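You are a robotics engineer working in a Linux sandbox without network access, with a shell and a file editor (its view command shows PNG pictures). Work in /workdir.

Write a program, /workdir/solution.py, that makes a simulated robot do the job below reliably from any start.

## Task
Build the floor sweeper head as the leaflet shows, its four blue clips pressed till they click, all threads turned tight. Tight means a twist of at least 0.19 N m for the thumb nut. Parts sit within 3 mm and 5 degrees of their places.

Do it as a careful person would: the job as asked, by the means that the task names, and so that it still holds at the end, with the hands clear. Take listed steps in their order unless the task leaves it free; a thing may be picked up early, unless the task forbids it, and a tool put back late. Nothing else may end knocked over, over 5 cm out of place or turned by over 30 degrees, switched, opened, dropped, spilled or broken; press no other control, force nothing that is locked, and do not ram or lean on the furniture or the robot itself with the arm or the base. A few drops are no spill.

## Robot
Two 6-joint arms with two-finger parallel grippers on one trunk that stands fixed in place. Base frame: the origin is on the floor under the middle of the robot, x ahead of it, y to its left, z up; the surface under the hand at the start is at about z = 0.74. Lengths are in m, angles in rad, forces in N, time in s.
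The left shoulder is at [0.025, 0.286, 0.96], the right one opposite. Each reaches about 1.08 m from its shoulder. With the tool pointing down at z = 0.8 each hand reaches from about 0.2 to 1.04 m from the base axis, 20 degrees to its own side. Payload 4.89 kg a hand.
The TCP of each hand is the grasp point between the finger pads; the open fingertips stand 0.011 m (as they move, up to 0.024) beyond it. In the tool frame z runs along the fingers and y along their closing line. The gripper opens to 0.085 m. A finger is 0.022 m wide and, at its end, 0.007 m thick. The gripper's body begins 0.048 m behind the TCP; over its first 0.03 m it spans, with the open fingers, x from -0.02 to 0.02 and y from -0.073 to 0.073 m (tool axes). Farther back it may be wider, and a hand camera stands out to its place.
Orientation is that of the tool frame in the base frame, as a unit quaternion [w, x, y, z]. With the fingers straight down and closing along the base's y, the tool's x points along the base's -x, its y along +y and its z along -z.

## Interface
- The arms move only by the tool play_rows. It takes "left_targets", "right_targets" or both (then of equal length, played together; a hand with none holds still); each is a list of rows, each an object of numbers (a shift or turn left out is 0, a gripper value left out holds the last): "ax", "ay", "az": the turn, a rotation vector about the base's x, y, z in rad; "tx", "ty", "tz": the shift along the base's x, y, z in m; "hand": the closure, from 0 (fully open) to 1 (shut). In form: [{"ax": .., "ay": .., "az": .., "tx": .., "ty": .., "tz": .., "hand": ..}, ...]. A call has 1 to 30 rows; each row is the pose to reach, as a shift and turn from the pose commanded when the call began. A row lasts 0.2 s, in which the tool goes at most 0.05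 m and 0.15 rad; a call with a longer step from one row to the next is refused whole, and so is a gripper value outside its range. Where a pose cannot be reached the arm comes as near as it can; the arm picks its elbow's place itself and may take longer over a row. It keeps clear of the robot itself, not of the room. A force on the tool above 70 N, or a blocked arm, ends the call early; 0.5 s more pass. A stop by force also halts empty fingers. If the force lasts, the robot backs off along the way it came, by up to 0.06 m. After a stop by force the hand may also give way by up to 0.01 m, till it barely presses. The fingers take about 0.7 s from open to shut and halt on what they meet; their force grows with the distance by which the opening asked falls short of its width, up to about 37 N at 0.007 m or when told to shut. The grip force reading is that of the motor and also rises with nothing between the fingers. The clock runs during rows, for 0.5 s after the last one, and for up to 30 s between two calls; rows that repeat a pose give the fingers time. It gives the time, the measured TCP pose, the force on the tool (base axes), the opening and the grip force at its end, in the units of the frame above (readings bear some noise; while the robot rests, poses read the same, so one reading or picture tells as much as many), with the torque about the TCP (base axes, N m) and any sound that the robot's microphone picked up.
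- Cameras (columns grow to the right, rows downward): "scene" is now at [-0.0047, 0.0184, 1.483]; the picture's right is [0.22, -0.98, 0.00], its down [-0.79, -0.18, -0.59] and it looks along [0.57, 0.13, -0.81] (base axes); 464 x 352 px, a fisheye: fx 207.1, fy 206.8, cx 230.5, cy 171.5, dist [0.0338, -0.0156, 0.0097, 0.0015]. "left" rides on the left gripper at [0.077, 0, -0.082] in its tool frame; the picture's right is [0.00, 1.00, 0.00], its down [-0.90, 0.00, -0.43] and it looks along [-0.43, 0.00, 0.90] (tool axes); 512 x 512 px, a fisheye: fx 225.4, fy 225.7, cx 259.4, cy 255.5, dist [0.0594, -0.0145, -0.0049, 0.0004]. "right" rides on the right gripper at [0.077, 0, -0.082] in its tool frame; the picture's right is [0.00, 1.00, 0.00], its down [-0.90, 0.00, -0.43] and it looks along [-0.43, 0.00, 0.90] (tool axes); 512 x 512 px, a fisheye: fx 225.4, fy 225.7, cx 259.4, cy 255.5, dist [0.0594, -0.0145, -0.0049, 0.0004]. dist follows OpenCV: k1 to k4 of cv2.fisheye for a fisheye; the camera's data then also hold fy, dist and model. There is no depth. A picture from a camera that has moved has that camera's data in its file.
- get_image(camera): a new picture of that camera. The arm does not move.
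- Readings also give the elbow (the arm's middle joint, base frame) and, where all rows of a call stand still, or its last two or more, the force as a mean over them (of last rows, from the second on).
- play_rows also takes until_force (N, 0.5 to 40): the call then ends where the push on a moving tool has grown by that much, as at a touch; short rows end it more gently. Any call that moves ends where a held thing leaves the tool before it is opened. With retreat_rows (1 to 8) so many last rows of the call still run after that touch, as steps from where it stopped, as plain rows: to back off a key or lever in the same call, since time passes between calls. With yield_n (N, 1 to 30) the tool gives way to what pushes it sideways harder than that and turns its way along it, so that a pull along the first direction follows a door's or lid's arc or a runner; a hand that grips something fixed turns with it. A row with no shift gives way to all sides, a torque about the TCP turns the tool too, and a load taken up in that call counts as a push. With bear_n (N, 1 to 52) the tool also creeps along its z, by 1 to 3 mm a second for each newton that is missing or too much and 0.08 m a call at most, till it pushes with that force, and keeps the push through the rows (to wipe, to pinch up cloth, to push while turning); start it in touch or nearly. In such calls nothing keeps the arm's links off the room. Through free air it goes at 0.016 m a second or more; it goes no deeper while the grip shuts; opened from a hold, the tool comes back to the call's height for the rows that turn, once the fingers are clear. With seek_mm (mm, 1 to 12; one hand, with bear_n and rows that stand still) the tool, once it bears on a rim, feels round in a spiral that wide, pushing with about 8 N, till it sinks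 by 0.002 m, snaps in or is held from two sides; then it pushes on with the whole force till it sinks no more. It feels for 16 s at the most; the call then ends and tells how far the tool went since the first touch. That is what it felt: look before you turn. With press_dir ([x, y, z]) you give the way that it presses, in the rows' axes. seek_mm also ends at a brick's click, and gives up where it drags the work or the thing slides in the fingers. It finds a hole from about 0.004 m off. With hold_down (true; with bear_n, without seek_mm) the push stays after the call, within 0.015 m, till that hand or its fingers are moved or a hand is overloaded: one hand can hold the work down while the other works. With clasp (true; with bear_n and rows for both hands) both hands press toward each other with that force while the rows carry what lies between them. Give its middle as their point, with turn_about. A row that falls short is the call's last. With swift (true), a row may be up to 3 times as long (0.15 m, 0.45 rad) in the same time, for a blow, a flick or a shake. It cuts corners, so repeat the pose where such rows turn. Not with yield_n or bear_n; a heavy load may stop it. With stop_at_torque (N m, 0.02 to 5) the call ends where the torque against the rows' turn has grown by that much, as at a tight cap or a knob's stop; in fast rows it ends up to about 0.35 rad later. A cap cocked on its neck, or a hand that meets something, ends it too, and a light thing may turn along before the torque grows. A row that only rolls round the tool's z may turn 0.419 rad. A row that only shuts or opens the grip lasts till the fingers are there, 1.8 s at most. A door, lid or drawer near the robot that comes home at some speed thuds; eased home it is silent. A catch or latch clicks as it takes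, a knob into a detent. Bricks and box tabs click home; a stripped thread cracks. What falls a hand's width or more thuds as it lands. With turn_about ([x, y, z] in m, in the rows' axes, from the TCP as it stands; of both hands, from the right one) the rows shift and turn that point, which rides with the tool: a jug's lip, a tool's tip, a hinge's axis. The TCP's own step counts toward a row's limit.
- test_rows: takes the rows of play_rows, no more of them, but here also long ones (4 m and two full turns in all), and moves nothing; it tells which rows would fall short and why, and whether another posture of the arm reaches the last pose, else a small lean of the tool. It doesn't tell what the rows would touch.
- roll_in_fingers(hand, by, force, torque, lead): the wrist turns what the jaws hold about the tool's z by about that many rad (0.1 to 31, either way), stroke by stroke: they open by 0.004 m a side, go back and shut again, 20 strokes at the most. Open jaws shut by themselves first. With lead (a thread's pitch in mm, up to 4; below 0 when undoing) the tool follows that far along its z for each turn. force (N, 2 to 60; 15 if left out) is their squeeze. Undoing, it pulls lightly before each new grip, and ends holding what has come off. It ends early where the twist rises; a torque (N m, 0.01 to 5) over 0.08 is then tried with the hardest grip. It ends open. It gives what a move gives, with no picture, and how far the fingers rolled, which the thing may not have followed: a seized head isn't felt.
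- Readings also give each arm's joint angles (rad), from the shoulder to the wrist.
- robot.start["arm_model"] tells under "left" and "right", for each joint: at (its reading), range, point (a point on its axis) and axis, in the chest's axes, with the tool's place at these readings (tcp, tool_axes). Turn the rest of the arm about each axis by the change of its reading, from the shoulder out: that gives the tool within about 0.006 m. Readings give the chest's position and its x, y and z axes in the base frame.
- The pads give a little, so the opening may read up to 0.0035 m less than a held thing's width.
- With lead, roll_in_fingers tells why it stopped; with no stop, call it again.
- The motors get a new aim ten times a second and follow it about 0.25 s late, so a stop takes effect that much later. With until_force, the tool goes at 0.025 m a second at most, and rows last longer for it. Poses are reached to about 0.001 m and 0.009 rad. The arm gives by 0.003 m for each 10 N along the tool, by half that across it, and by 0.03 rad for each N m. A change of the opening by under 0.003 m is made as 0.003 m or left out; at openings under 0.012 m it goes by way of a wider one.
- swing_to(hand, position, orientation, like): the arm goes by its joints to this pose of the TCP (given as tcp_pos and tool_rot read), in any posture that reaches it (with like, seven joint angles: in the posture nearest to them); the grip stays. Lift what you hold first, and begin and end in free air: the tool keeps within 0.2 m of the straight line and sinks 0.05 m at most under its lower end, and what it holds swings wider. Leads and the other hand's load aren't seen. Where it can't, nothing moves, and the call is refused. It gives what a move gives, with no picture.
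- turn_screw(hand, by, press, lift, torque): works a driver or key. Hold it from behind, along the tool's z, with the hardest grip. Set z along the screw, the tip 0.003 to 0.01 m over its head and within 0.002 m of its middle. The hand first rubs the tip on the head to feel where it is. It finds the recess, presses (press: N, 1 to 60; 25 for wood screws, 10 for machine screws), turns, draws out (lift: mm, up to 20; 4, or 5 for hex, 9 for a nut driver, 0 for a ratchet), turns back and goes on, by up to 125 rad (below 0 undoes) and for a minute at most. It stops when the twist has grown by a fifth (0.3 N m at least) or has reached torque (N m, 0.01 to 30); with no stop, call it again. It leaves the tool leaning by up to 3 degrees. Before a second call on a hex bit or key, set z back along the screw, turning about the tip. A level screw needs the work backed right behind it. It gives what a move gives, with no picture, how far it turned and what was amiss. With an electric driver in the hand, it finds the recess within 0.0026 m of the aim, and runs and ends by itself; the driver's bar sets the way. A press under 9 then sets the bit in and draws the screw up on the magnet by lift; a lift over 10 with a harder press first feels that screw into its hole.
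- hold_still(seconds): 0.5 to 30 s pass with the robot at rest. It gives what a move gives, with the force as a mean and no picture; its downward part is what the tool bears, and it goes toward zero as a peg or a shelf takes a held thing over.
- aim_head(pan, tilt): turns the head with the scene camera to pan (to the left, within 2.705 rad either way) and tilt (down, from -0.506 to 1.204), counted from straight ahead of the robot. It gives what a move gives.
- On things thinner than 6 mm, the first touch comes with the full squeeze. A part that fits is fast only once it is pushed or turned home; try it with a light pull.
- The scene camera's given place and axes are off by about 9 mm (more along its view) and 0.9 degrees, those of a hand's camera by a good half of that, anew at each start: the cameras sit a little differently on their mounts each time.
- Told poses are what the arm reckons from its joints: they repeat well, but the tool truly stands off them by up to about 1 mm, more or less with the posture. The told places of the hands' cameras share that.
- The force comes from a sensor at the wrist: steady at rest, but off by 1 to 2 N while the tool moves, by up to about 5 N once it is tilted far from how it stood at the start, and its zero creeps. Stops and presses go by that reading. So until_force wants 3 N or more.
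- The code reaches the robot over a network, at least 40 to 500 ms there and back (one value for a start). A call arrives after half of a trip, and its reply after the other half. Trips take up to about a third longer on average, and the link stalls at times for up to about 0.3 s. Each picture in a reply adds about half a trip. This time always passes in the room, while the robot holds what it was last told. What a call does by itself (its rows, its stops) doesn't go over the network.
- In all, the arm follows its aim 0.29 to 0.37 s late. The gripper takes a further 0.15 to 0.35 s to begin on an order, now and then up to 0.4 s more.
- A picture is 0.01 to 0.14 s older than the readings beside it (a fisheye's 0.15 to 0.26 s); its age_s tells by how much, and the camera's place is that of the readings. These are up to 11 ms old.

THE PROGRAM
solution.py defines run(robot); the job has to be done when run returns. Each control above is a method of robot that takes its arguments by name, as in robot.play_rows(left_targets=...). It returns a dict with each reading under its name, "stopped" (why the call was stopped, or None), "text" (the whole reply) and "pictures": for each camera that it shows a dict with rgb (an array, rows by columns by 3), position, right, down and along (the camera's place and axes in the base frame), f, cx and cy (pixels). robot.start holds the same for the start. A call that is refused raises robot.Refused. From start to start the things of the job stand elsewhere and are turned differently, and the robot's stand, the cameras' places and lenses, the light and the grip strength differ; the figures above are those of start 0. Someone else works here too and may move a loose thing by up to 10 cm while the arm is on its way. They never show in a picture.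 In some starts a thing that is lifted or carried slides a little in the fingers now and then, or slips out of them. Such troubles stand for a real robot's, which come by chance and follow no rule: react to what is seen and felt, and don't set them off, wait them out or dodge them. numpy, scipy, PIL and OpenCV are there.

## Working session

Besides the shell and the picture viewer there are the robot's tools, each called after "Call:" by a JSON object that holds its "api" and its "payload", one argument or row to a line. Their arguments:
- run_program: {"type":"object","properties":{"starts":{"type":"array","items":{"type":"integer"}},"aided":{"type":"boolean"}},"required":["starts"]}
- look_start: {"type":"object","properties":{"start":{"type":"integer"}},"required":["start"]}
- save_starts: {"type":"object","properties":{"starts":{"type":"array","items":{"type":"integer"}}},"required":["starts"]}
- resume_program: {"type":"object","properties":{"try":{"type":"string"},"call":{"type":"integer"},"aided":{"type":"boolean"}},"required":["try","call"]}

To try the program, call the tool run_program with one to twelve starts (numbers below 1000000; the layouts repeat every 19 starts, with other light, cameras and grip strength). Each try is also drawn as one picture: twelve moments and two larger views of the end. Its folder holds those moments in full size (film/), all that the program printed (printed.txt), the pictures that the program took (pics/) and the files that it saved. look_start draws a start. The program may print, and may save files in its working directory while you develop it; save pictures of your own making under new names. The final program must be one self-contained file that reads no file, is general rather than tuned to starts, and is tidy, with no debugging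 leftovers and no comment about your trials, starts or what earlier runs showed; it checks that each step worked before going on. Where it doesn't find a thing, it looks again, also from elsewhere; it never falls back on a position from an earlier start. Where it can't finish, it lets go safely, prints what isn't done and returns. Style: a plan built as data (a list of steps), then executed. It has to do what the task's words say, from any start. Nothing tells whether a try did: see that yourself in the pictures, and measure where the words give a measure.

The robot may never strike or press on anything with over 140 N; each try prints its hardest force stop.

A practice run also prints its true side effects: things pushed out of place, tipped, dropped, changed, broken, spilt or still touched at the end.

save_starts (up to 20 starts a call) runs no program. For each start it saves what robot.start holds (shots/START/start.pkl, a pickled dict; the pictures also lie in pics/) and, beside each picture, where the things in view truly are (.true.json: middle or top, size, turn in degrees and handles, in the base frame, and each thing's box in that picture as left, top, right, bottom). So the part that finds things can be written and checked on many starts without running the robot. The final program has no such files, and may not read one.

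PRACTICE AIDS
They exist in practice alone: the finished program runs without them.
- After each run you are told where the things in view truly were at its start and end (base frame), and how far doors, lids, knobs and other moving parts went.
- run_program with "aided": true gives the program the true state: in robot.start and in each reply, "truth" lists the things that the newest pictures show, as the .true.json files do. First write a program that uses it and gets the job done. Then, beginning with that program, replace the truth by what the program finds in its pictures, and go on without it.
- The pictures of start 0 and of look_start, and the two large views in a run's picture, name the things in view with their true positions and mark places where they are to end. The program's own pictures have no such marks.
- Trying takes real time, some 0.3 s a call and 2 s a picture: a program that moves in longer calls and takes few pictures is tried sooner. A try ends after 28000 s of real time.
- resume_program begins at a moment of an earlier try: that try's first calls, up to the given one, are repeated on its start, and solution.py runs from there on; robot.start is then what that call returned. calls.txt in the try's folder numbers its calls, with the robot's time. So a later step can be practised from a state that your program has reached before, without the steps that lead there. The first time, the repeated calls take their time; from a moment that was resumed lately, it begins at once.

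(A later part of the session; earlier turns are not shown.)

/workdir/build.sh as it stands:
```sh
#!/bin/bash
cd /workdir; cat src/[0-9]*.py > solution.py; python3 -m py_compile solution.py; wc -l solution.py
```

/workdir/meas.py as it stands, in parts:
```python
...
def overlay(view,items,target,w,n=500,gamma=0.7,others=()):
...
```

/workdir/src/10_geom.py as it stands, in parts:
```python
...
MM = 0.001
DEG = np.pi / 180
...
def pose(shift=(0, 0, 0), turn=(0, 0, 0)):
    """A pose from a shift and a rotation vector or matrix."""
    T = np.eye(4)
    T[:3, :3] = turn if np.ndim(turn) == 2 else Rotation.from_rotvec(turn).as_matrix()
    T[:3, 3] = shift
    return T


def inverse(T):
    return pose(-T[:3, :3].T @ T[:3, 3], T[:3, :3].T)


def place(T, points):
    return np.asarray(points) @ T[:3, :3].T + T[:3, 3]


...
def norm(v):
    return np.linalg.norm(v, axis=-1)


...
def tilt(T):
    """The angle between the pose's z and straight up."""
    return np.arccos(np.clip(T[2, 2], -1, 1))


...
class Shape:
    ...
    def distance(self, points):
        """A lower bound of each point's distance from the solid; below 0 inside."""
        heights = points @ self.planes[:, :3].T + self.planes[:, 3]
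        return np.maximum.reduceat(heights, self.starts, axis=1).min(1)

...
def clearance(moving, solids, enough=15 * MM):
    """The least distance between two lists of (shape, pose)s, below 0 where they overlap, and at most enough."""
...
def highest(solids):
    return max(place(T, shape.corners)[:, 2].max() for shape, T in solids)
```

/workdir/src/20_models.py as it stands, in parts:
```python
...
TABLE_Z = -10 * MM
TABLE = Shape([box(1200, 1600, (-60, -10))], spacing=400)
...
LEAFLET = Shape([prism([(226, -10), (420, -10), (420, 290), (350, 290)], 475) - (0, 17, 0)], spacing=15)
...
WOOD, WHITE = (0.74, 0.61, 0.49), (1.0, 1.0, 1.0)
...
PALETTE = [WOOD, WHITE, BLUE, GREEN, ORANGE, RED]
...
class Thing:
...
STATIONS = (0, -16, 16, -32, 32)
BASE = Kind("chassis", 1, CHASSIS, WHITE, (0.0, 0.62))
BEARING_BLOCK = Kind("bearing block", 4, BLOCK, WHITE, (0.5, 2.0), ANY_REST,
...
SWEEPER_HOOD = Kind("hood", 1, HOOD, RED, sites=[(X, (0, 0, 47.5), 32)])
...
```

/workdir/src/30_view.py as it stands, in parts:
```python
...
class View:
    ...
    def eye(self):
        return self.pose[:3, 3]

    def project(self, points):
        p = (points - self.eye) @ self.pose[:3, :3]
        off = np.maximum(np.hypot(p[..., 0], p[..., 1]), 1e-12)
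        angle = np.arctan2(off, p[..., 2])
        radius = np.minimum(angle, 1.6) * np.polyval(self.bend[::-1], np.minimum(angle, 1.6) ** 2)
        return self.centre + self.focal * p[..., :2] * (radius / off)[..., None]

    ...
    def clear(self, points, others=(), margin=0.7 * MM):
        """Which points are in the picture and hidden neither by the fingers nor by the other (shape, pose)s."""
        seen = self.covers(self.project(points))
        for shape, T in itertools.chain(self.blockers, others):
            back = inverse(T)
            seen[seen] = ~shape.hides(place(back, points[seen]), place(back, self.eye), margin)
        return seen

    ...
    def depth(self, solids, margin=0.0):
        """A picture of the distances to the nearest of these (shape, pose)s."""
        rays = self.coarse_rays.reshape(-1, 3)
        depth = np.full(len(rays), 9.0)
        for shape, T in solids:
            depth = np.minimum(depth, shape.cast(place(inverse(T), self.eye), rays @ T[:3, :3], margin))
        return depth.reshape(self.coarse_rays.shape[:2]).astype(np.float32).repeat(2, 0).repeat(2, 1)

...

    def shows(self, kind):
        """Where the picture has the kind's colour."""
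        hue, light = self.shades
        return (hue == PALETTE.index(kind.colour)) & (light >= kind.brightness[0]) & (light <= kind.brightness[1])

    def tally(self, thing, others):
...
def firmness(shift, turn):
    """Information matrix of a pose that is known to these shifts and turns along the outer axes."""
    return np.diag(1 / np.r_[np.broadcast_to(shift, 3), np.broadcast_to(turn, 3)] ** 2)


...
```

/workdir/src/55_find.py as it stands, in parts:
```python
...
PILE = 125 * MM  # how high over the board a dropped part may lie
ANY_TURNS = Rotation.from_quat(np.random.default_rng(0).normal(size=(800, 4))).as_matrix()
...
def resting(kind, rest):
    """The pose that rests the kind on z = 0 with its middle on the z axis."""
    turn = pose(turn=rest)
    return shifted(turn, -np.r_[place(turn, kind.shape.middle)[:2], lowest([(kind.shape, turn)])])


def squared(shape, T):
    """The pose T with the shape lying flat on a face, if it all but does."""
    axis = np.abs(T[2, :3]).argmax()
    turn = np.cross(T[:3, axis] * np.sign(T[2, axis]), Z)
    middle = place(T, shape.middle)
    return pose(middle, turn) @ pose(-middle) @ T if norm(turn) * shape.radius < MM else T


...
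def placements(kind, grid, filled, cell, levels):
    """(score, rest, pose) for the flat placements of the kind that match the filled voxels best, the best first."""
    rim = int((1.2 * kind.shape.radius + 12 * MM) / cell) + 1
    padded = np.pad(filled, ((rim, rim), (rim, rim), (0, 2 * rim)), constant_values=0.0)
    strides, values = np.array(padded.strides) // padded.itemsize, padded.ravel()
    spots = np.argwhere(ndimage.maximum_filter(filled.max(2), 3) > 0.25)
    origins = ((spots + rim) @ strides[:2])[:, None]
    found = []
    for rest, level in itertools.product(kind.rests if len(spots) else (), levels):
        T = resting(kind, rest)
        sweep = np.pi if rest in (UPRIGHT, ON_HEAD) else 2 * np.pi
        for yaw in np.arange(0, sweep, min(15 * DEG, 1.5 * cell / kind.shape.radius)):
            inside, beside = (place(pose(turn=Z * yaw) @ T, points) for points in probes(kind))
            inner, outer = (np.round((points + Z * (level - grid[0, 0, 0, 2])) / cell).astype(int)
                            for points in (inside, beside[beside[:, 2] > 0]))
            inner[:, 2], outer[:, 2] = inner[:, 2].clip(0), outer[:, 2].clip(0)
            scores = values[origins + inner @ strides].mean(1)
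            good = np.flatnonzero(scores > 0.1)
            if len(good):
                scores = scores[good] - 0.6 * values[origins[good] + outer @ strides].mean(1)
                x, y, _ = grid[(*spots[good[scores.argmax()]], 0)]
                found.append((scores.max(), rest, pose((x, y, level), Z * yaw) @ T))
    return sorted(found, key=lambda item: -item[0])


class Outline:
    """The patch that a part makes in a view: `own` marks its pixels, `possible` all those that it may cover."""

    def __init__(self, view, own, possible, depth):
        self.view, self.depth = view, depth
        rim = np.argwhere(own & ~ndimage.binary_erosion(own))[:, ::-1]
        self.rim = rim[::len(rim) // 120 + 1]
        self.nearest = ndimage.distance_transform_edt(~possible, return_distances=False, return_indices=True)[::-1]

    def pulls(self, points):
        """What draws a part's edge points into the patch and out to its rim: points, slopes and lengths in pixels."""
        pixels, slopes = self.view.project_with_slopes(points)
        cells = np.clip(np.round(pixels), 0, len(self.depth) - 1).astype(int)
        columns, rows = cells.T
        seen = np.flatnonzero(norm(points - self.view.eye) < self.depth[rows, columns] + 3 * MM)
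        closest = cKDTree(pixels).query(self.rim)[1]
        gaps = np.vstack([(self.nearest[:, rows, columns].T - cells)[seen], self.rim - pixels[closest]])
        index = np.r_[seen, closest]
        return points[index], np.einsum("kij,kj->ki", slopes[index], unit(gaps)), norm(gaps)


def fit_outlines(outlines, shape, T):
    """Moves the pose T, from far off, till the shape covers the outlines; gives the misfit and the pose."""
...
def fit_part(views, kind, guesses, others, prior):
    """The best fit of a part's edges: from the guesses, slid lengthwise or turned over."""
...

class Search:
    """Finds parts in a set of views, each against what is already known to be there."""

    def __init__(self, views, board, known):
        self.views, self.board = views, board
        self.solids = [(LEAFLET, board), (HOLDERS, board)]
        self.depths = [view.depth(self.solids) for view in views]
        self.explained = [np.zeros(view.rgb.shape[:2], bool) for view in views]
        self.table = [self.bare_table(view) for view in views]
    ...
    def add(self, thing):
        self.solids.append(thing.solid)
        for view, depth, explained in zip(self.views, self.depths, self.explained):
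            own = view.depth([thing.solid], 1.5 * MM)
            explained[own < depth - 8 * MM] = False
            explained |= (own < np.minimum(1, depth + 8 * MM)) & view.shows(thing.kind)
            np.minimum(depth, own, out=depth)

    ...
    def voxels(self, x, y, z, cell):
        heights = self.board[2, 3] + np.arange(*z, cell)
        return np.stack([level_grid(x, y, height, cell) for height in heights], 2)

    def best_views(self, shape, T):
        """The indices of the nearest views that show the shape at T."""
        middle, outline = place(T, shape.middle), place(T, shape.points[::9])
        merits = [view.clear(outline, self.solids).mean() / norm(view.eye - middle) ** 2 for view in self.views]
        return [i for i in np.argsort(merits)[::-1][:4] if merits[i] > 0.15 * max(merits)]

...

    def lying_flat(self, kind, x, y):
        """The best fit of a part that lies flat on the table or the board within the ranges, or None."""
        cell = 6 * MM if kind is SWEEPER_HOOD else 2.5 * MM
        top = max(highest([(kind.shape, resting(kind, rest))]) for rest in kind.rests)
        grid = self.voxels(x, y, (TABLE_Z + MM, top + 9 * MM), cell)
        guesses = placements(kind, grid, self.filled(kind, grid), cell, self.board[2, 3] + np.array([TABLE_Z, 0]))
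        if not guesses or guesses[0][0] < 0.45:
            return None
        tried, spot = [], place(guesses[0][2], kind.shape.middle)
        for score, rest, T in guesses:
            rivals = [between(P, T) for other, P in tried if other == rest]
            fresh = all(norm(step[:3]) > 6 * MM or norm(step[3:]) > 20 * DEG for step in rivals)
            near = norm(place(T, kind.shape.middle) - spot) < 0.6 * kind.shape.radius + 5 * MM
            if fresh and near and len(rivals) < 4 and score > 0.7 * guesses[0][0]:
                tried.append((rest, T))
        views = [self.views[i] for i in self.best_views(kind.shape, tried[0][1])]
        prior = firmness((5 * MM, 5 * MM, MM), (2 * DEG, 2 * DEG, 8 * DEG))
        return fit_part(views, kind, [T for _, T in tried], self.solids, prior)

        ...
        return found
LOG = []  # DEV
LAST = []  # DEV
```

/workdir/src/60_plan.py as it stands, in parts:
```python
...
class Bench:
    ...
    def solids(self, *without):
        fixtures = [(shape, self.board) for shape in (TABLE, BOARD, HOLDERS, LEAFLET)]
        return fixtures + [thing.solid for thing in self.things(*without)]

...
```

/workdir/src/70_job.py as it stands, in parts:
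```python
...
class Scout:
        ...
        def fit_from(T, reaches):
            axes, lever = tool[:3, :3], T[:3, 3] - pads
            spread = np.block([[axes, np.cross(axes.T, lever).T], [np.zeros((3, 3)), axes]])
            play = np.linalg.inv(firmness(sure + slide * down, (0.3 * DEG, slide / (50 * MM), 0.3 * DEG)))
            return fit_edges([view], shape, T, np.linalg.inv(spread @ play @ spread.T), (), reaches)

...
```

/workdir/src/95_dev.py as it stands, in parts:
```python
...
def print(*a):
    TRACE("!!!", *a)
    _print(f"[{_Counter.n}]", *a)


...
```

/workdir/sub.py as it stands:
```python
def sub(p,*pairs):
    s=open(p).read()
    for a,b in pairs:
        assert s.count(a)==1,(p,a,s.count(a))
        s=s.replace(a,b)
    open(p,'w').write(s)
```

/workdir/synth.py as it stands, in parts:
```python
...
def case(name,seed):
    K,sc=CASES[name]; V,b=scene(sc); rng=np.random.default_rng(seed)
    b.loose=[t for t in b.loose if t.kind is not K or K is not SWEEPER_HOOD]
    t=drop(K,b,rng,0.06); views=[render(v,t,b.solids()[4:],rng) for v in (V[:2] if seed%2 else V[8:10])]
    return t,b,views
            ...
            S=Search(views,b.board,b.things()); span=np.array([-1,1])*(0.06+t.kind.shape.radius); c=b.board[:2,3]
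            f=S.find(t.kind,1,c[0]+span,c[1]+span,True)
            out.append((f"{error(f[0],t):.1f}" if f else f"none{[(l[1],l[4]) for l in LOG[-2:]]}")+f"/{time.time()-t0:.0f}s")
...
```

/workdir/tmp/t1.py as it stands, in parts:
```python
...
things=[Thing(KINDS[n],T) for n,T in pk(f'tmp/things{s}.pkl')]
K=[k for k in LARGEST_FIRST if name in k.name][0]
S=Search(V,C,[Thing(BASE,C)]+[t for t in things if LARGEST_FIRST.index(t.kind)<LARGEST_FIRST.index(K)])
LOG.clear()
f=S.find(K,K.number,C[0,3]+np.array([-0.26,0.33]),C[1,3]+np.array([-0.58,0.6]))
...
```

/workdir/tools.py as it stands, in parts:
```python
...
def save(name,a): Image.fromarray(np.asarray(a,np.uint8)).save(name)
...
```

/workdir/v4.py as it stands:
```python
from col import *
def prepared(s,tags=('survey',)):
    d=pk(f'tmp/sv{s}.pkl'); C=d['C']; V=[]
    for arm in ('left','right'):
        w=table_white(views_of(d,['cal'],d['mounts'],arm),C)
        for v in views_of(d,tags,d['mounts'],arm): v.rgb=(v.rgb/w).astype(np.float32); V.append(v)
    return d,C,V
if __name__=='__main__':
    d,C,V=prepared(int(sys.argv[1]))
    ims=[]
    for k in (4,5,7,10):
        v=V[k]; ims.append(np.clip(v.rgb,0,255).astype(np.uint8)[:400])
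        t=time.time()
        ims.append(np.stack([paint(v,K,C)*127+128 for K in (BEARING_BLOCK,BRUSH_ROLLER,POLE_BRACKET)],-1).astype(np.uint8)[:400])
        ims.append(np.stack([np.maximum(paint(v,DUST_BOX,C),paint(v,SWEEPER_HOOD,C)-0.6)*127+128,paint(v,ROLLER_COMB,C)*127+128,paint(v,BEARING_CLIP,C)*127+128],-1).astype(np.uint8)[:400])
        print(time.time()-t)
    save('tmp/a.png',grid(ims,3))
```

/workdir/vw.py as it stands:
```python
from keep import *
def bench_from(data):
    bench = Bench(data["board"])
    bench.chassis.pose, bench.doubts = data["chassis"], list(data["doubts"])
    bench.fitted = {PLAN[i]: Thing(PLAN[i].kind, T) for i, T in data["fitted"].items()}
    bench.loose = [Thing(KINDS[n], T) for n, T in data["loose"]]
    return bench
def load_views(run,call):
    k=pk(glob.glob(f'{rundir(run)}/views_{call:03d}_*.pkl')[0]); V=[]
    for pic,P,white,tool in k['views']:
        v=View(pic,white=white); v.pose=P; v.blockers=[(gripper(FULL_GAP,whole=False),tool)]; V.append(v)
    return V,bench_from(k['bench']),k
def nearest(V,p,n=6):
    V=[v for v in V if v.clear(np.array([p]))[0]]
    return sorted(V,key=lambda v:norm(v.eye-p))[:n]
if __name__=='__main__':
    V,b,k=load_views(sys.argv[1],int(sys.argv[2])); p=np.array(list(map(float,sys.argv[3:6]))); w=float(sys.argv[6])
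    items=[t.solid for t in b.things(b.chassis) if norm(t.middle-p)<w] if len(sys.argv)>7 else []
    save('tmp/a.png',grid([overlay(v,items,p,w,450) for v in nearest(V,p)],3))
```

View /workdir/tmp/a.png

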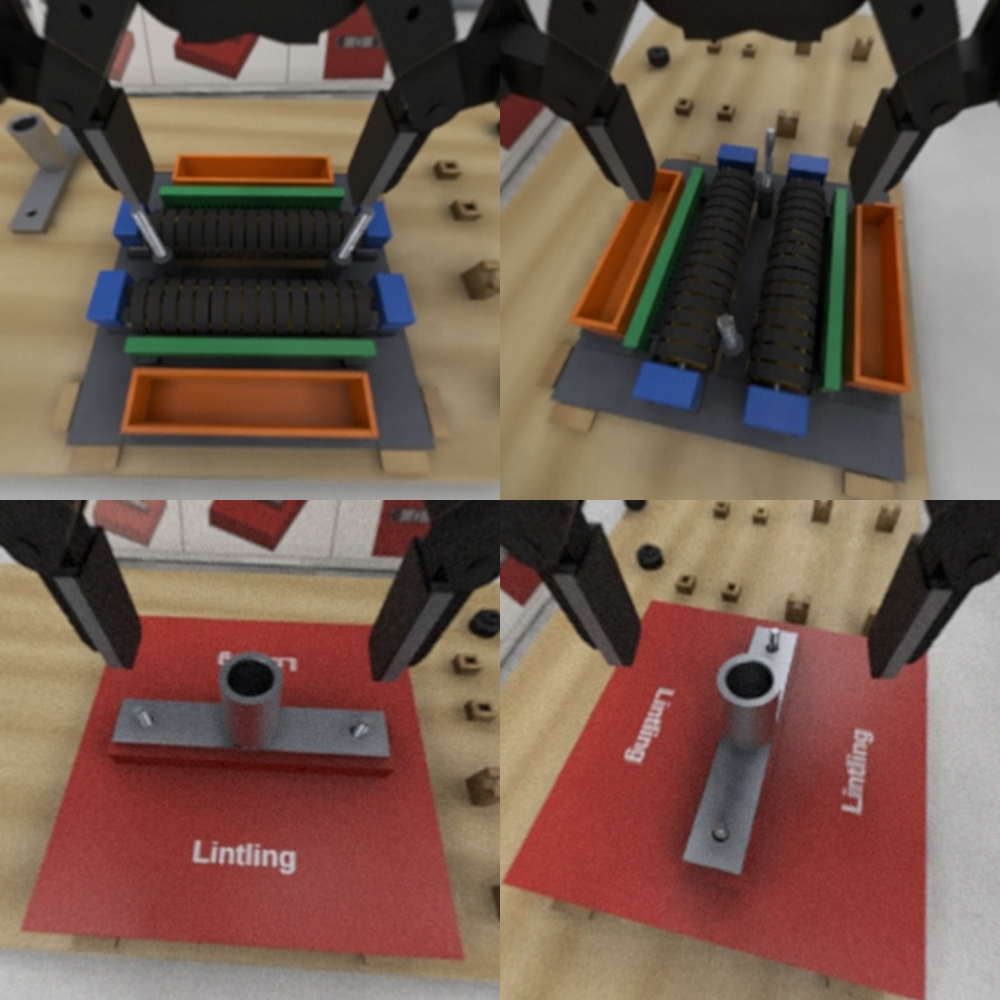

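```bash
cd /workdir && cat > tmp/e2.py <<'EOF'
from sub import sub
s=open('src/55_find.py').read()
i=s.index('    def lying_flat(self, kind, x, y):'); j=s.index('LOG = []  # DEV')
s=s[:i]+'''    def fit_from(self, kind, guesses, prior):
        views = [self.views[i] for i in self.best_views(kind.shape, guesses[0])]
        return fit_part(views, kind, guesses, self.solids, prior)

    def lying_flat(self, kind, x, y):
        """Fits of a part that lies flat on the table or the board, for the likeliest spots within the ranges."""
        shape, cell = kind.shape, 6 * MM if kind is SWEEPER_HOOD else 2.5 * MM
        top = max(highest([(shape, resting(kind, rest))]) for rest in kind.rests)
        grid = self.voxels(x, y, (TABLE_Z + MM, top + 9 * MM), cell)
        filled = self.filled(kind, grid).copy()
        for _ in range(3):
            ranked = placements(kind, grid, filled, cell, self.board[2, 3] + np.array([TABLE_Z, 0]))
            if not ranked or ranked[0][0] < 0.45:
                return
            best, _, first = ranked[0]
            near = [T for score, _, T in ranked if score > 0.7 * best
                    and norm(place(T, shape.middle) - place(first, shape.middle)) < 0.6 * shape.radius + 5 * MM]
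            guesses = [T for axis in np.vstack([np.eye(3), -np.eye(3)])
                       for T in distinct(shape, [T for T in near if T[2, :3] @ axis > 0.5], 3 * MM, 5)]
            yield self.fit_from(kind, [first] + guesses, firmness((5 * MM, 5 * MM, MM), (2 * DEG, 2 * DEG, 8 * DEG)))
            filled[shape.distance(place(inverse(first), grid.reshape(-1, 3))).reshape(filled.shape) < 2 * cell] = 0

    def lying_anyhow(self, kind, x, y):
        """Fits of a part in any pose, for the largest lumps of its colour within the ranges."""
        shape, cell = kind.shape, 7 * MM if kind is SWEEPER_HOOD else 4 * MM
        grid = self.voxels(x, y, (TABLE_Z + 2 * MM, PILE + shape.radius / 2), cell)
        labels, _ = ndimage.label(self.filled(kind, grid) > 0.45)
        sizes = np.bincount(labels.ravel())[1:]
        for lump in np.argsort(-sizes)[:3]:
            cloud = grid[labels == lump + 1]
            if len(cloud) * cell ** 3 < 0.15 * np.prod(shape.high - shape.low) / 2:
                return
            starts = [pose(cloud.mean(0), turn) @ pose(-shape.middle) for turn in ANY_TURNS]
            starts = [starts[i] for i in np.argsort(-self.match(kind, starts))[:24]]
            outlines = [self.outline(kind, i, cloud) for i in self.best_views(shape, starts[0])]
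            if outlines:
                rough = sorted((fit_outlines(outlines, shape, T) for T in starts), key=lambda fit: fit[0])
                yield self.fit_from(kind, distinct(shape, [T for _, T in rough], 2 * MM, 8), firmness(4 * MM, 8 * DEG))

    def outline(self, kind, i, cloud):
        view, votes = self.views[i], self.votes(kind, i)
        pieces, _ = ndimage.label(ndimage.binary_opening((votes > 0) & (view.open_area > 0), np.ones((3, 3))))
        columns, rows = np.clip(view.project(cloud), 0, len(pieces) - 1).astype(int).T
        own = np.isin(pieces, pieces[rows, columns]) & (pieces > 0)
        return Outline(view, own, (votes >= 0) | (view.open_area == 0), self.depths[i])

    def likely(self, kind, fits):
        """The first of the fits that colours and edges bear out and that is in nothing else's way, in a list."""
        for fit in fits:
            thing, match = Thing(kind, squared(kind.shape, fit.pose)), self.match(kind, [fit.pose])[0]
            LOG.append((kind.name, round(float(match), 2), LAST[-1][:3], thing.pose, round(fit.support, 2)))  # DEV
            free = clearance([thing.solid], self.solids[2:] + [(TABLE, self.board)]) > -3 * MM
            if free and fit.support > 0.3 and match * fit.support > 0.18:
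                return [Sighting(thing, match * fit.support, match * fit.evidence)]
        return []

    def sightings(self, kind, x, y, anyhow):
        """The likeliest part within the ranges, in a list."""
        found = self.likely(kind, self.lying_flat(kind, x, y))
        if found and found[0].quality > (0.45 if anyhow else 0.28):
            return found
        found += self.likely(kind, self.lying_anyhow(kind, x, y)) if anyhow else []
        return sorted(found, key=lambda sighting: sighting.weight)[-1:] if anyhow else []

    def find(self, kind, number, x, y, anyhow=False):
        """Up to number parts of the kind within the ranges of x and y; they count as known from then on."""
        patches = self.patches(kind, x, y, PILE if anyhow else 19 * MM)
        sightings, found = [self.sightings(kind, *patch, anyhow) for patch in patches], []
        while len(found) < number and any(sightings):
            found.append(max(sum(sightings, []), key=lambda sighting: sighting.quality).thing)
            self.add(found[-1])
            for i, patch in enumerate(patches if len(found) < number else ()):
                if any(norm(one.thing.middle - found[-1].middle) < 2 * kind.shape.radius for one in sightings[i]):
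                    sightings[i] = self.sightings(kind, *patch, anyhow)
        return found

    def around(self, kind, spot, reach, guess=None):
        """The part of the kind within reach of the spot, in any pose, or None; guess is where it was last seen."""
        span = np.array([-1, 1]) * (reach + kind.shape.radius)
        found = self.likely(kind, [self.fit_from(kind, [guess], firmness(3 * MM, 4 * DEG))] * (guess is not None))
        for patch in self.patches(kind, spot[0] + span, spot[1] + span, PILE):
            found += self.sightings(kind, *patch, anyhow=not any(one.quality > 0.45 for one in found))
        return max(found, key=lambda sighting: sighting.weight).thing if found else None
'''+s[j:]
open('src/55_find.py','w').write(s)
sub('src/55_find.py',
('''        found = self.likely(kind, [self.fit_from(kind, [guess], firmness(3 * MM, 4 * DEG))] * (guess is not None))
''','''        found = [] if guess is None else self.likely(kind, [self.fit_from(kind, [guess], firmness(3 * MM, 4 * DEG))])
'''),
('''class Outline:''','''def distinct(shape, poses, apart, most):
    """The first of the poses at which the shape stands out so far from where it is at all earlier ones."""
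    kept = []
    for T in poses:
        if len(kept) < most and all(shape.distance(place(inverse(P) @ T, shape.corners)).max() > apart for P in kept):
            kept.append(T)
    return kept


class Outline:'''),
('''class Search:''','''Sighting = collections.namedtuple("Sighting", "thing quality weight")


class Search:'''),
('''(score, rest, pose) for''','''(score, pose) for'''),
('''found.append((scores.max(), rest, pose(''','''found.append((scores.max(), pose('''),
('''            best, _, first = ranked[0]
            near = [T for score, _, T in ranked''','''            best, first = ranked[0]
            near = [T for score, T in ranked'''))
sub('src/20_models.py',('WHITE, (0.0, 0.62))','WHITE, (0.27, 0.66))'))
sub('synth.py',('''f=S.find(t.kind,1,c[0]+span,c[1]+span,True)''','''f=S.around(t.kind,c,0.06); f=[f] if f else []'''))
EOF
./py tmp/e2.py && ./build.sh && (./py t_find.py 11 13 0 17 3 > tmp/o1.txt 2>&1 &  ./py synth.py 8 roller bracket box nut > tmp/o2.txt 2>&1; wait); cut -c1-330 tmp/o1.txt tmp/o2.txt
```

```text
1961 solution.py
/workdir/t_find.py:9: RuntimeWarning: invalid value encountered in arccos
  tilt=np.degrees(np.arccos(th.pose[2,2])); log=[l for l in LOG if l[3] is th.pose][0]
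11 81.8 [5.2, 4.6, 5.9, 5.0, 20.3, 6.9, 6.2, 24.9] rejected [('oller', 0.89, 0.41), ('b nut', 0.51, 0.36), ('b nut', 0.35, 0.27), ('b nut', 0.33, 0.32), ('b nut', 0.51, 0.34), ('block', 0.36, 0.16), ('block', 0.05, 0.2), ('block', 0.45, 0.24), ('block', 0.41, 0.22), ('block', 0.46, 0.18), ('block', 0.38, 0.19), ('block', 0.3, 0.
  MISSING bearing block [(0.39, [(-34, 0.12, 0), (-43, 0.1, -2), (-49, 0.1, 0)]), (0.4, [(-5, 0.17, 0), (-6, 0.16, 0), (-7, 0.15, -2)]), (0.4, [(-5, 0.17, 0), (-6, 0.16, 0), (-6, 0.16, -2)]), (0.56, [(168, 0.58, 2), (103, 0.5, -2), (77, 0.39, 0)]), (0.45, [(46, 0.29, 0), (41, 0.28, 0), (33, 0.27, -2)]), (0.28, [(15, 0.23, 1), (4
13 73.5 [4.2, 5.5, 10.9, 4.4, 15.9, 5.4, 5.4, 19.6] rejected [('oller', 0.89, 0.54), ('t box', 0.75, 0.51), ('b nut', 0.33, 0.3), ('b nut', 0.39, 0.26), ('b nut', 0.46, 0.32), ('b nut', 0.47, 0.35), ('block', 0.39, 0.12), ('block', 0.4, 0.17), ('block', 0.4, 0.17), ('block', 0.45, 0.29), ('block', 0.28, 0.23), ('block', 0.4, 0.3
    nut not in truth 1.06 0.75
0 93.4 [3.8, 4.9, 4.5, 2.8, 35.9, 7.2, 6.5, 25.5] rejected [('oller', 0.82, 0.56), ('acket', 0.39, 0.22), ('acket', 0.35, 0.25), ('b nut', 0.55, 0.37), ('b nut', 0.29, 0.29), ('b nut', 0.34, 0.26), ('b nut', 0.44, 0.29), ('block', 0.43, 0.17), ('block', 0.41, 0.17), ('block', 0.45, 0.17), ('block', 0.35, 0.19), ('block', 0.47, 0
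  !! brush roller [ 1.1  0.5 -2.3] yaw -0.2 tilt 0 11 0.84 0.59 [(227, 0.59, 2), (226, 0.59, 2)]
17 68.5 [4.3, 4.4, 7.1, 3.7, 21.4, 4.0, 3.4, 18.2] rejected [('oller', 0.87, 0.52), (' comb', 1.1, 0.5), ('acket', 0.69, 0.72), ('acket', 0.45, 0.38), ('b nut', 0.39, 0.24), ('b nut', 0.54, 0.3), ('b nut', 0.47, 0.33), ('b nut', 0.51, 0.39), ('block', 0.23, 0.12), ('block', 0.26, 0.17), ('block', 0.36, 0.15), ('block', 1.1, 0.61
  !! brush roller [ 0.1  0.1 -2.7] yaw 0.3 tilt 0 11 0.89 0.53 [(186, 0.53, 2), (185, 0.53, 2)]
3 59.8 [3.2, 4.2, 3.9, 2.9, 19.8, 5.5, 3.5, 15.7] rejected [('oller', 0.89, 0.58), (' comb', 1.11, 0.51), ('acket', 0.76, 0.65), ('acket', 0.46, 0.45), ('b nut', 0.44, 0.3), ('b nut', 0.5, 0.28), ('b nut', 0.56, 0.26), ('b nut', 0.5, 0.29), ('block', 0.37, 0.13), ('block', 0.16, 0.14), ('block', 0.11, 0.14), ('block', 1.02, 0.55
roller none[(-0.16, 0.14), (-0.15, 0.15)]/9s 0.1/8s none[(-0.04, 0.13), (-0.15, 0.15)]/9s 0.2/6s none[(0.32, 0.21)]/5s 0.2/4s none[(0.22, 0.18), (-0.15, 0.15)]/9s 0.2/5s
bracket 191.7/5s 42.9/5s 0.0/4s 162.0/5s 172.6/4s 107.9/7s 0.2/6s 168.4/8s
box 0.0/4s 0.1/5s 0.1/5s 0.1/4s 0.1/6s none[(0.39, 0.49), (-0.11, 0.11)]/6s 0.1/5s 0.3/3s
nut 0.1/2s none[(0.22, 0.29)]/2s 0.2/2s 4.3/2s 0.1/2s 0.1/2s 0.1/3s 0.1/2s
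```

View /workdir/tmp/s_bracket.png

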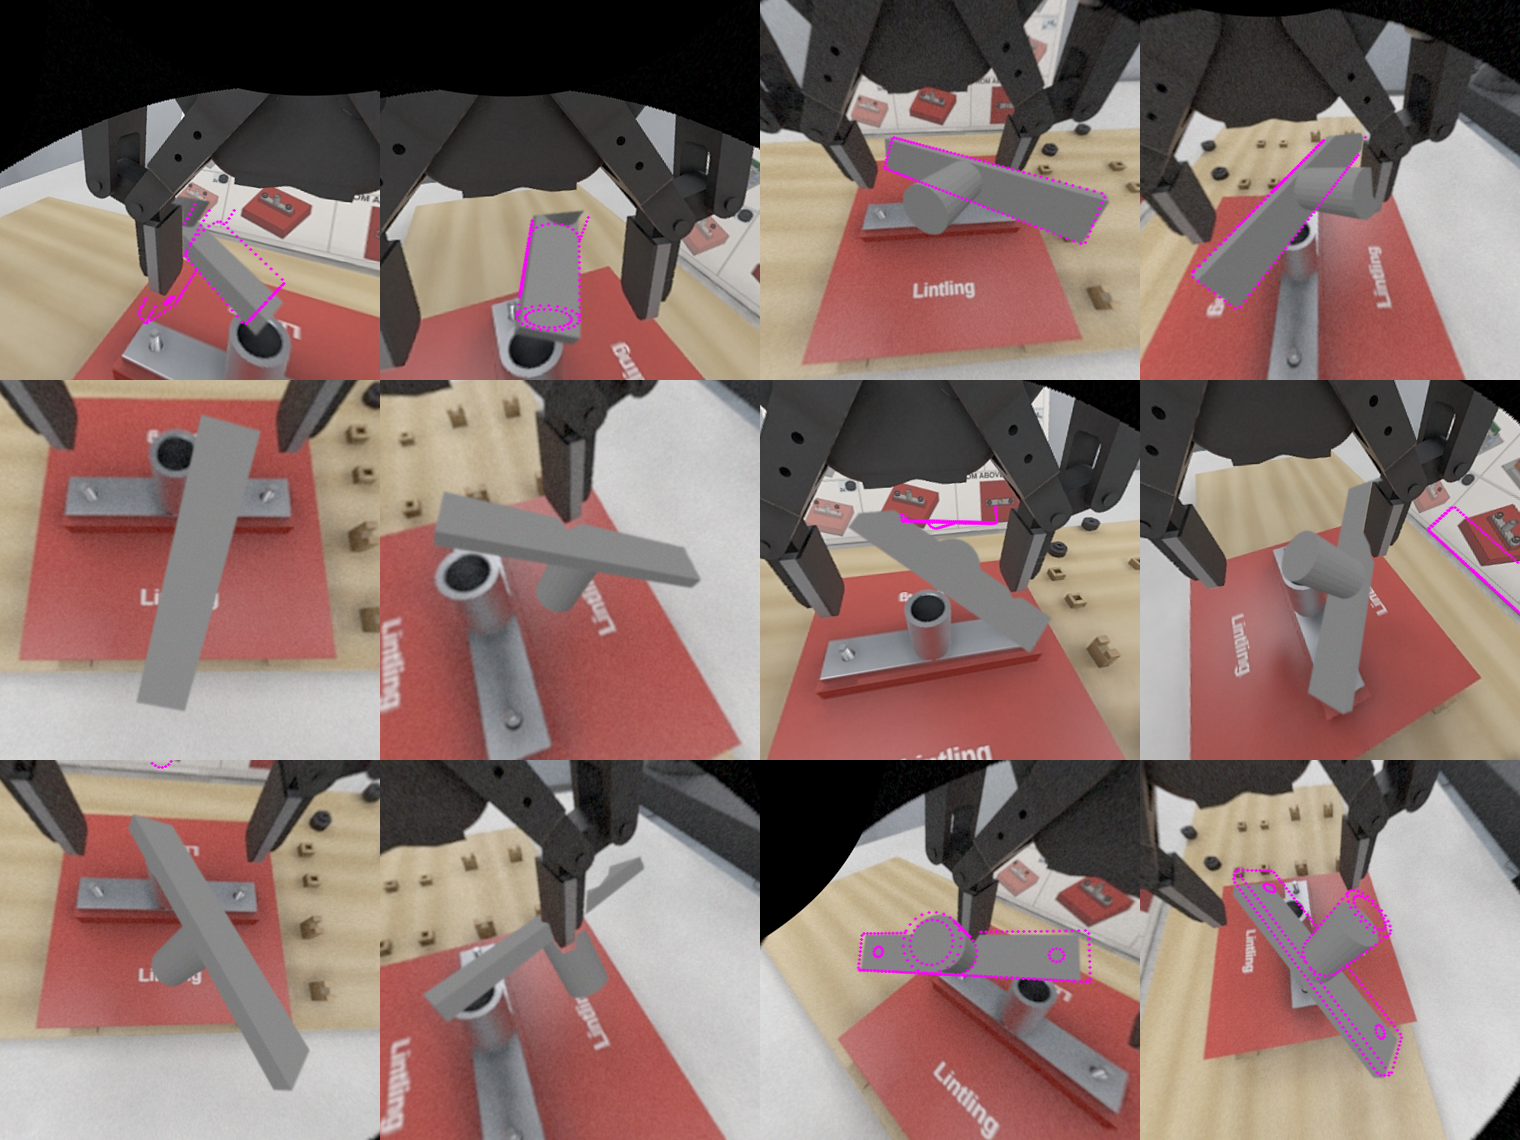

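View /workdir/tmp/s_roller.png

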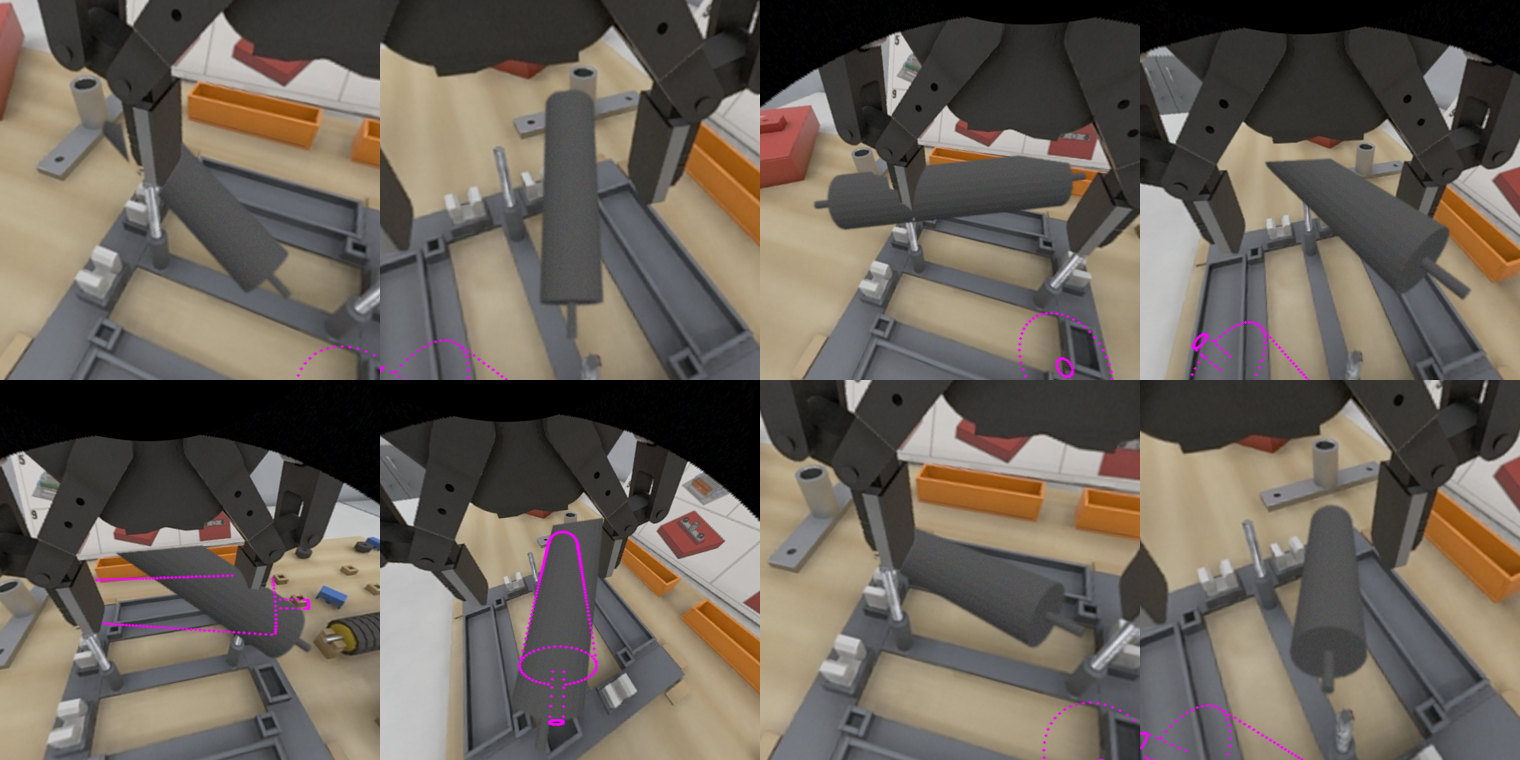

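```bash
cd /workdir && cat > tmp/t3.py <<'EOF'
from synth import *
ims=[]
for seed in (0,3,4,5,7):
    t,b,views=case('bracket',seed); LOG.clear()
    S=Search(views,b.board,b.things()); f=S.around(t.kind,b.board[:2,3],0.06)
    l=[l for l in LOG if l[3] is f.pose][0]
    print(seed,l[1],l[4],l[2][:1],place(inverse(b.board),f.middle).round(3),round(tilt(f.pose)/DEG))
    ims+=[overlay(v,[f.solid],f.middle,0.25,380) for v in views]
save('tmp/a.png',grid(ims,4))
EOF
./py tmp/t3.py & ./py tmp/t1.py 13 block b | cut -c1-200; wait
```

```text
0.39 0.12 [0.624 0.68  0.761] [(-34, 0.12, 0), (-43, 0.1, -2)] False
0.4 0.17 [0.417 0.676 0.763] [(-5, 0.17, 0), (-6, 0.16, 0)] False
0.4 0.17 [0.438 0.677 0.761] [(-5, 0.17, 0), (-6, 0.16, 0)] False
0.56 0.58 [0.476 0.235 0.763] [(168, 0.58, 2), (103, 0.5, -2)] True
0.45 0.29 [ 0.522 -0.351  0.761] [(46, 0.29, 0), (41, 0.28, 0)] False
0.28 0.23 [ 0.627 -0.357  0.758] [(15, 0.23, 1), (4, 0.21, 1)] False
0.4 0.33 [ 0.739 -0.35   0.761] [(65, 0.33, 0), (55, 0.3, -2)] False
0.97 0.67 [0.535 0.397 0.764] [(332, 0.67, 2), (183, 0.56, -2)] True
0.86 0.6 [0.574 0.252 0.763] [(280, 0.6, 2), (173, 0.54, -2)] True
0.68 0.16 [0.806 0.24  0.76 ] [(-24, 0.16, 0), (-25, 0.16, 0)] False
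0.48 0.2 [0.807 0.274 0.757] [(-2, 0.2, 1), (-6, 0.19, 1)] False
0.4 0.16 [0.811 0.206 0.763] [(-24, 0.16, 2), (-27, 0.13, 0)] False
truth [0.765, 0.284, 0.763] 11.0 0
truth [0.535, 0.396, 0.763] 85.0 0
truth [0.574, 0.251, 0.763] 12.0 0
truth [0.476, 0.235, 0.763] -160.0 0
0 0.48 0.8 [(89, 0.8, 0)] [-0.148  0.045  0.146] 60
3 0.36 0.79 [(77, 0.79, 0)] [-0.225 -0.075  0.101] 111
4 0.48 0.8 [(89, 0.8, 0)] [-0.148  0.045  0.146] 60
5 0.26 0.84 [(78, 0.84, 0)] [-0.188 -0.031  0.124] 91
7 0.42 0.73 [(80, 0.73, 0)] [-0.148 -0.038  0.148] 60
```

View /workdir/tmp/a.png

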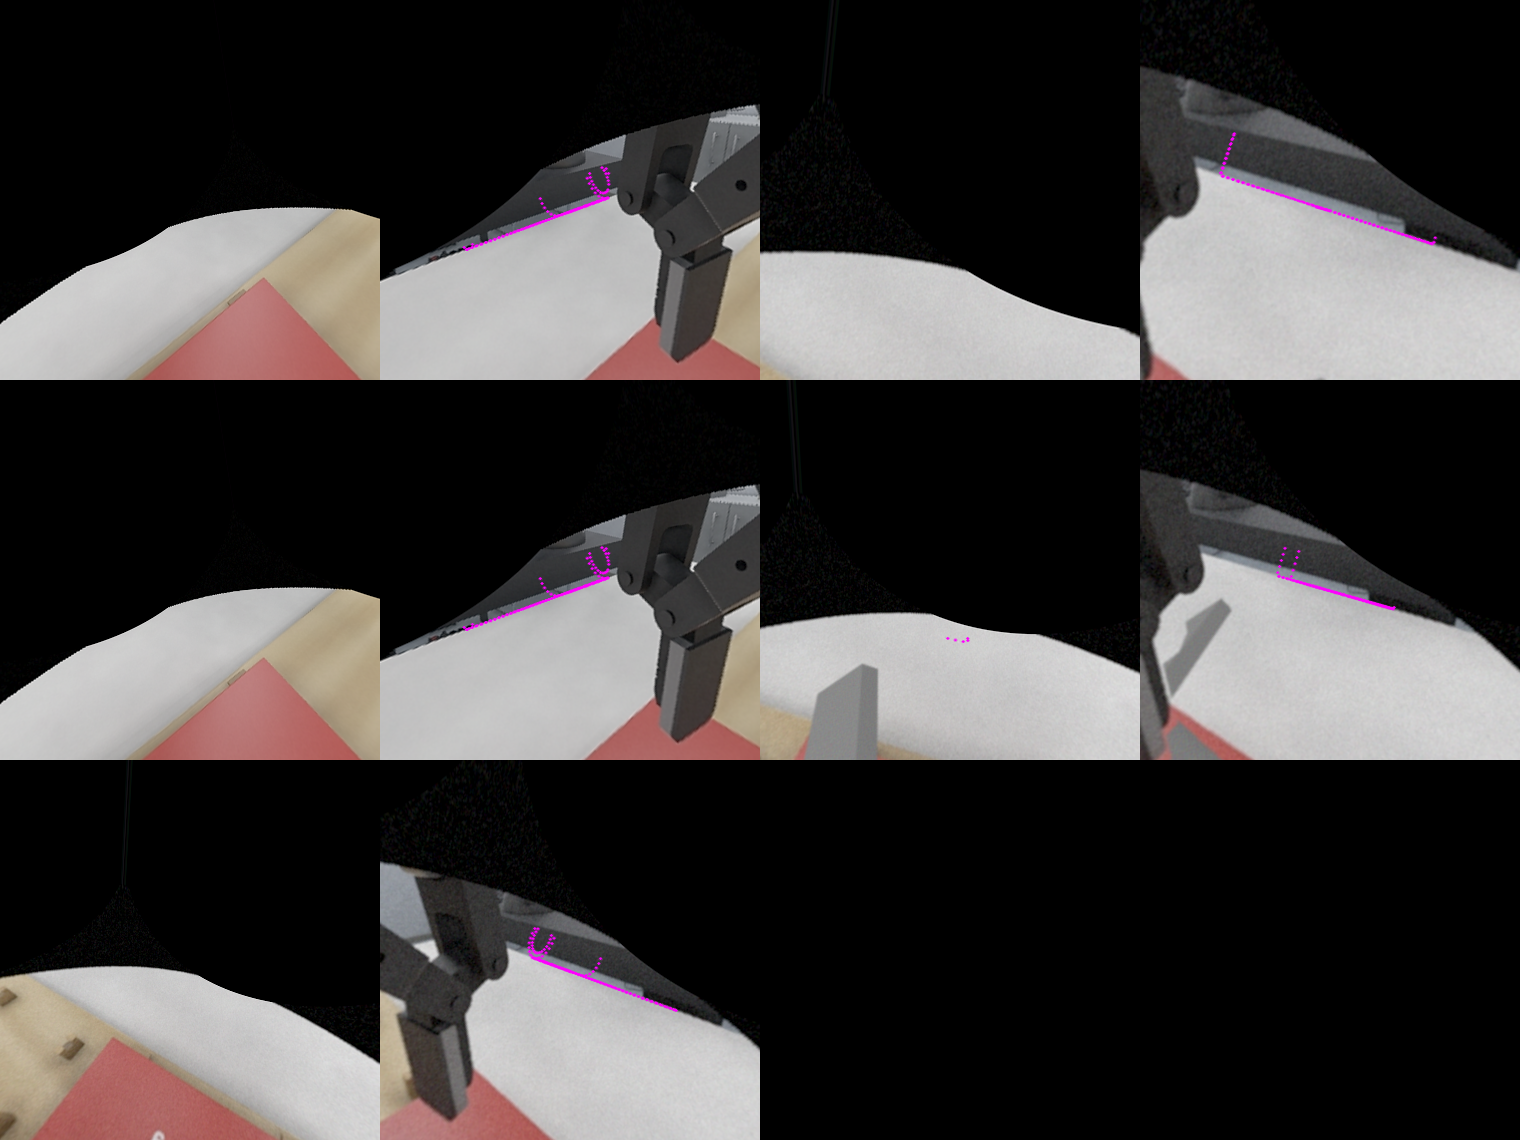

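```bash
cd /workdir && sed -i 's/^S=Search(V,C/S=Search(V,C/' tmp/t1.py && ./py tmp/t1.py 13 block b | cut -c1-200; ./py - <<'EOF'
from t_find import *
d,C,V=prepared(13); print(C[:3,3])
EOF
```

```text
0.39 0.12 [0.624 0.68  0.761] [(-34, 0.12, 0), (-43, 0.1, -2)] False
0.4 0.17 [0.417 0.676 0.763] [(-5, 0.17, 0), (-6, 0.16, 0)] False
0.4 0.17 [0.438 0.677 0.761] [(-5, 0.17, 0), (-6, 0.16, 0)] False
0.56 0.58 [0.476 0.235 0.763] [(168, 0.58, 2), (103, 0.5, -2)] True
0.45 0.29 [ 0.522 -0.351  0.761] [(46, 0.29, 0), (41, 0.28, 0)] False
0.28 0.23 [ 0.627 -0.357  0.758] [(15, 0.23, 1), (4, 0.21, 1)] False
0.4 0.33 [ 0.739 -0.35   0.761] [(65, 0.33, 0), (55, 0.3, -2)] False
0.97 0.67 [0.535 0.397 0.764] [(332, 0.67, 2), (183, 0.56, -2)] True
0.86 0.6 [0.574 0.252 0.763] [(280, 0.6, 2), (173, 0.54, -2)] True
truth [0.765, 0.284, 0.763] 11.0 0
truth [0.535, 0.396, 0.763] 85.0 0
truth [0.574, 0.251, 0.763] 12.0 0
truth [0.476, 0.235, 0.763] -160.0 0
[0.58082732 0.09483032 0.7499126 ]
```

View /workdir/tmp/b.png

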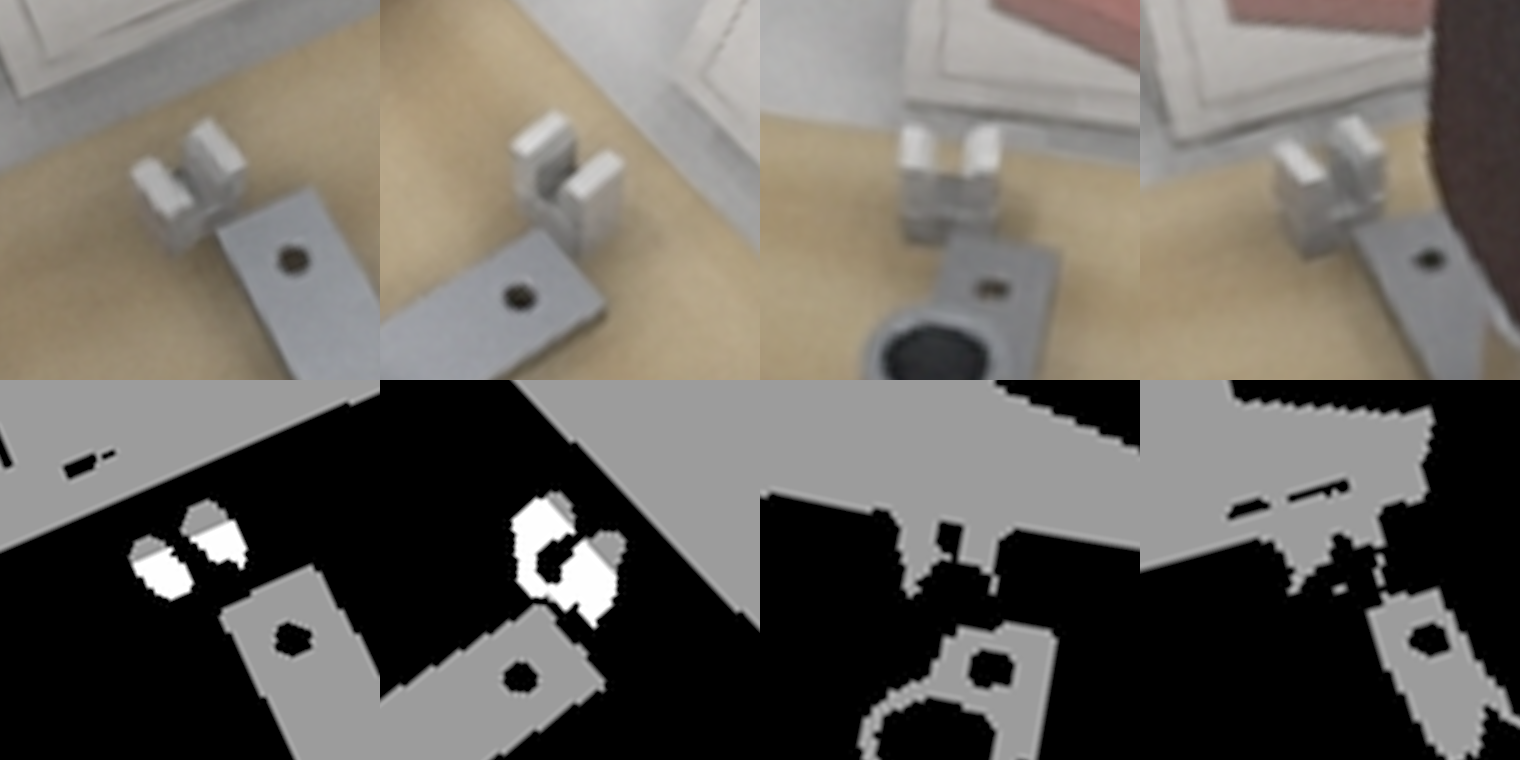

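```bash
cd /workdir && cat > tmp/e4.py <<'EOF'
from sub import sub
sub('src/30_view.py',
('''    def shows(self, kind):
        """Where the picture has the kind's colour."""
        hue, light = self.shades
        return (hue == PALETTE.index(kind.colour)) & (light >= kind.brightness[0]) & (light <= kind.brightness[1])
''','''    def shows(self, kind, shade=1.0):
        """Where the picture has the kind's colour; with shade below 1, also that much darker."""
        (hue, light), (darkest, lightest) = self.shades, kind.brightness
        return (hue == PALETTE.index(kind.colour)) & (light >= shade * darkest) & (light <= lightest)
'''))
sub('src/55_find.py',
('''        new = ~self.explained[i] & ~(self.backdrops[i] & (kind.colour == WHITE))
        return np.where(self.views[i].shows(kind), new, -1).astype(np.float32)''',
'''        new = self.views[i].shows(kind) & ~self.explained[i] & ~(self.backdrops[i] & (kind.colour == WHITE))
        return np.where(self.views[i].shows(kind, 0.55), new, -1).astype(np.float32)'''),
('''(view.depth([(LEAFLET, self.board)], 12 * MM) < 1)''','''(view.depth([(LEAFLET, self.board)], 4 * MM) < 1)'''))
EOF
./py tmp/e4.py && ./build.sh && ./py tmp/t1.py 13 block b | cut -c1-200
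```

```text
1971 solution.py
0.46 0.12 [0.566 0.68  0.753] [(-38, 0.12, -2), (-44, 0.11, 0)] False
0.43 0.11 [0.535 0.677 0.761] [(-38, 0.11, 0), (-39, 0.11, 0)] False
0.45 0.13 [0.625 0.681 0.751] [(-31, 0.13, -2), (-32, 0.13, 0)] False
0.64 0.58 [0.476 0.235 0.763] [(168, 0.58, 2), (103, 0.5, -2)] True
0.43 0.29 [ 0.522 -0.351  0.761] [(45, 0.29, 0), (42, 0.28, 0)] False
0.35 0.23 [ 0.627 -0.357  0.758] [(15, 0.23, 1), (4, 0.21, 1)] False
0.37 0.3 [ 0.738 -0.351  0.753] [(51, 0.3, 0), (47, 0.3, 0)] False
0.99 0.67 [0.535 0.397 0.764] [(332, 0.67, 2), (183, 0.56, -2)] True
0.93 0.6 [0.574 0.252 0.763] [(280, 0.6, 2), (173, 0.54, -2)] True
0.7 0.53 [0.765 0.284 0.763] [(237, 0.53, 2), (133, 0.44, -2)] True
0.27 0.23 [ 0.808 -0.217  0.751] [(14, 0.23, -2), (13, 0.22, 0)] False
truth [0.765, 0.284, 0.763] 11.0 0
truth [0.535, 0.396, 0.763] 85.0 0
truth [0.574, 0.251, 0.763] 12.0 0
truth [0.476, 0.235, 0.763] -160.0 0
```

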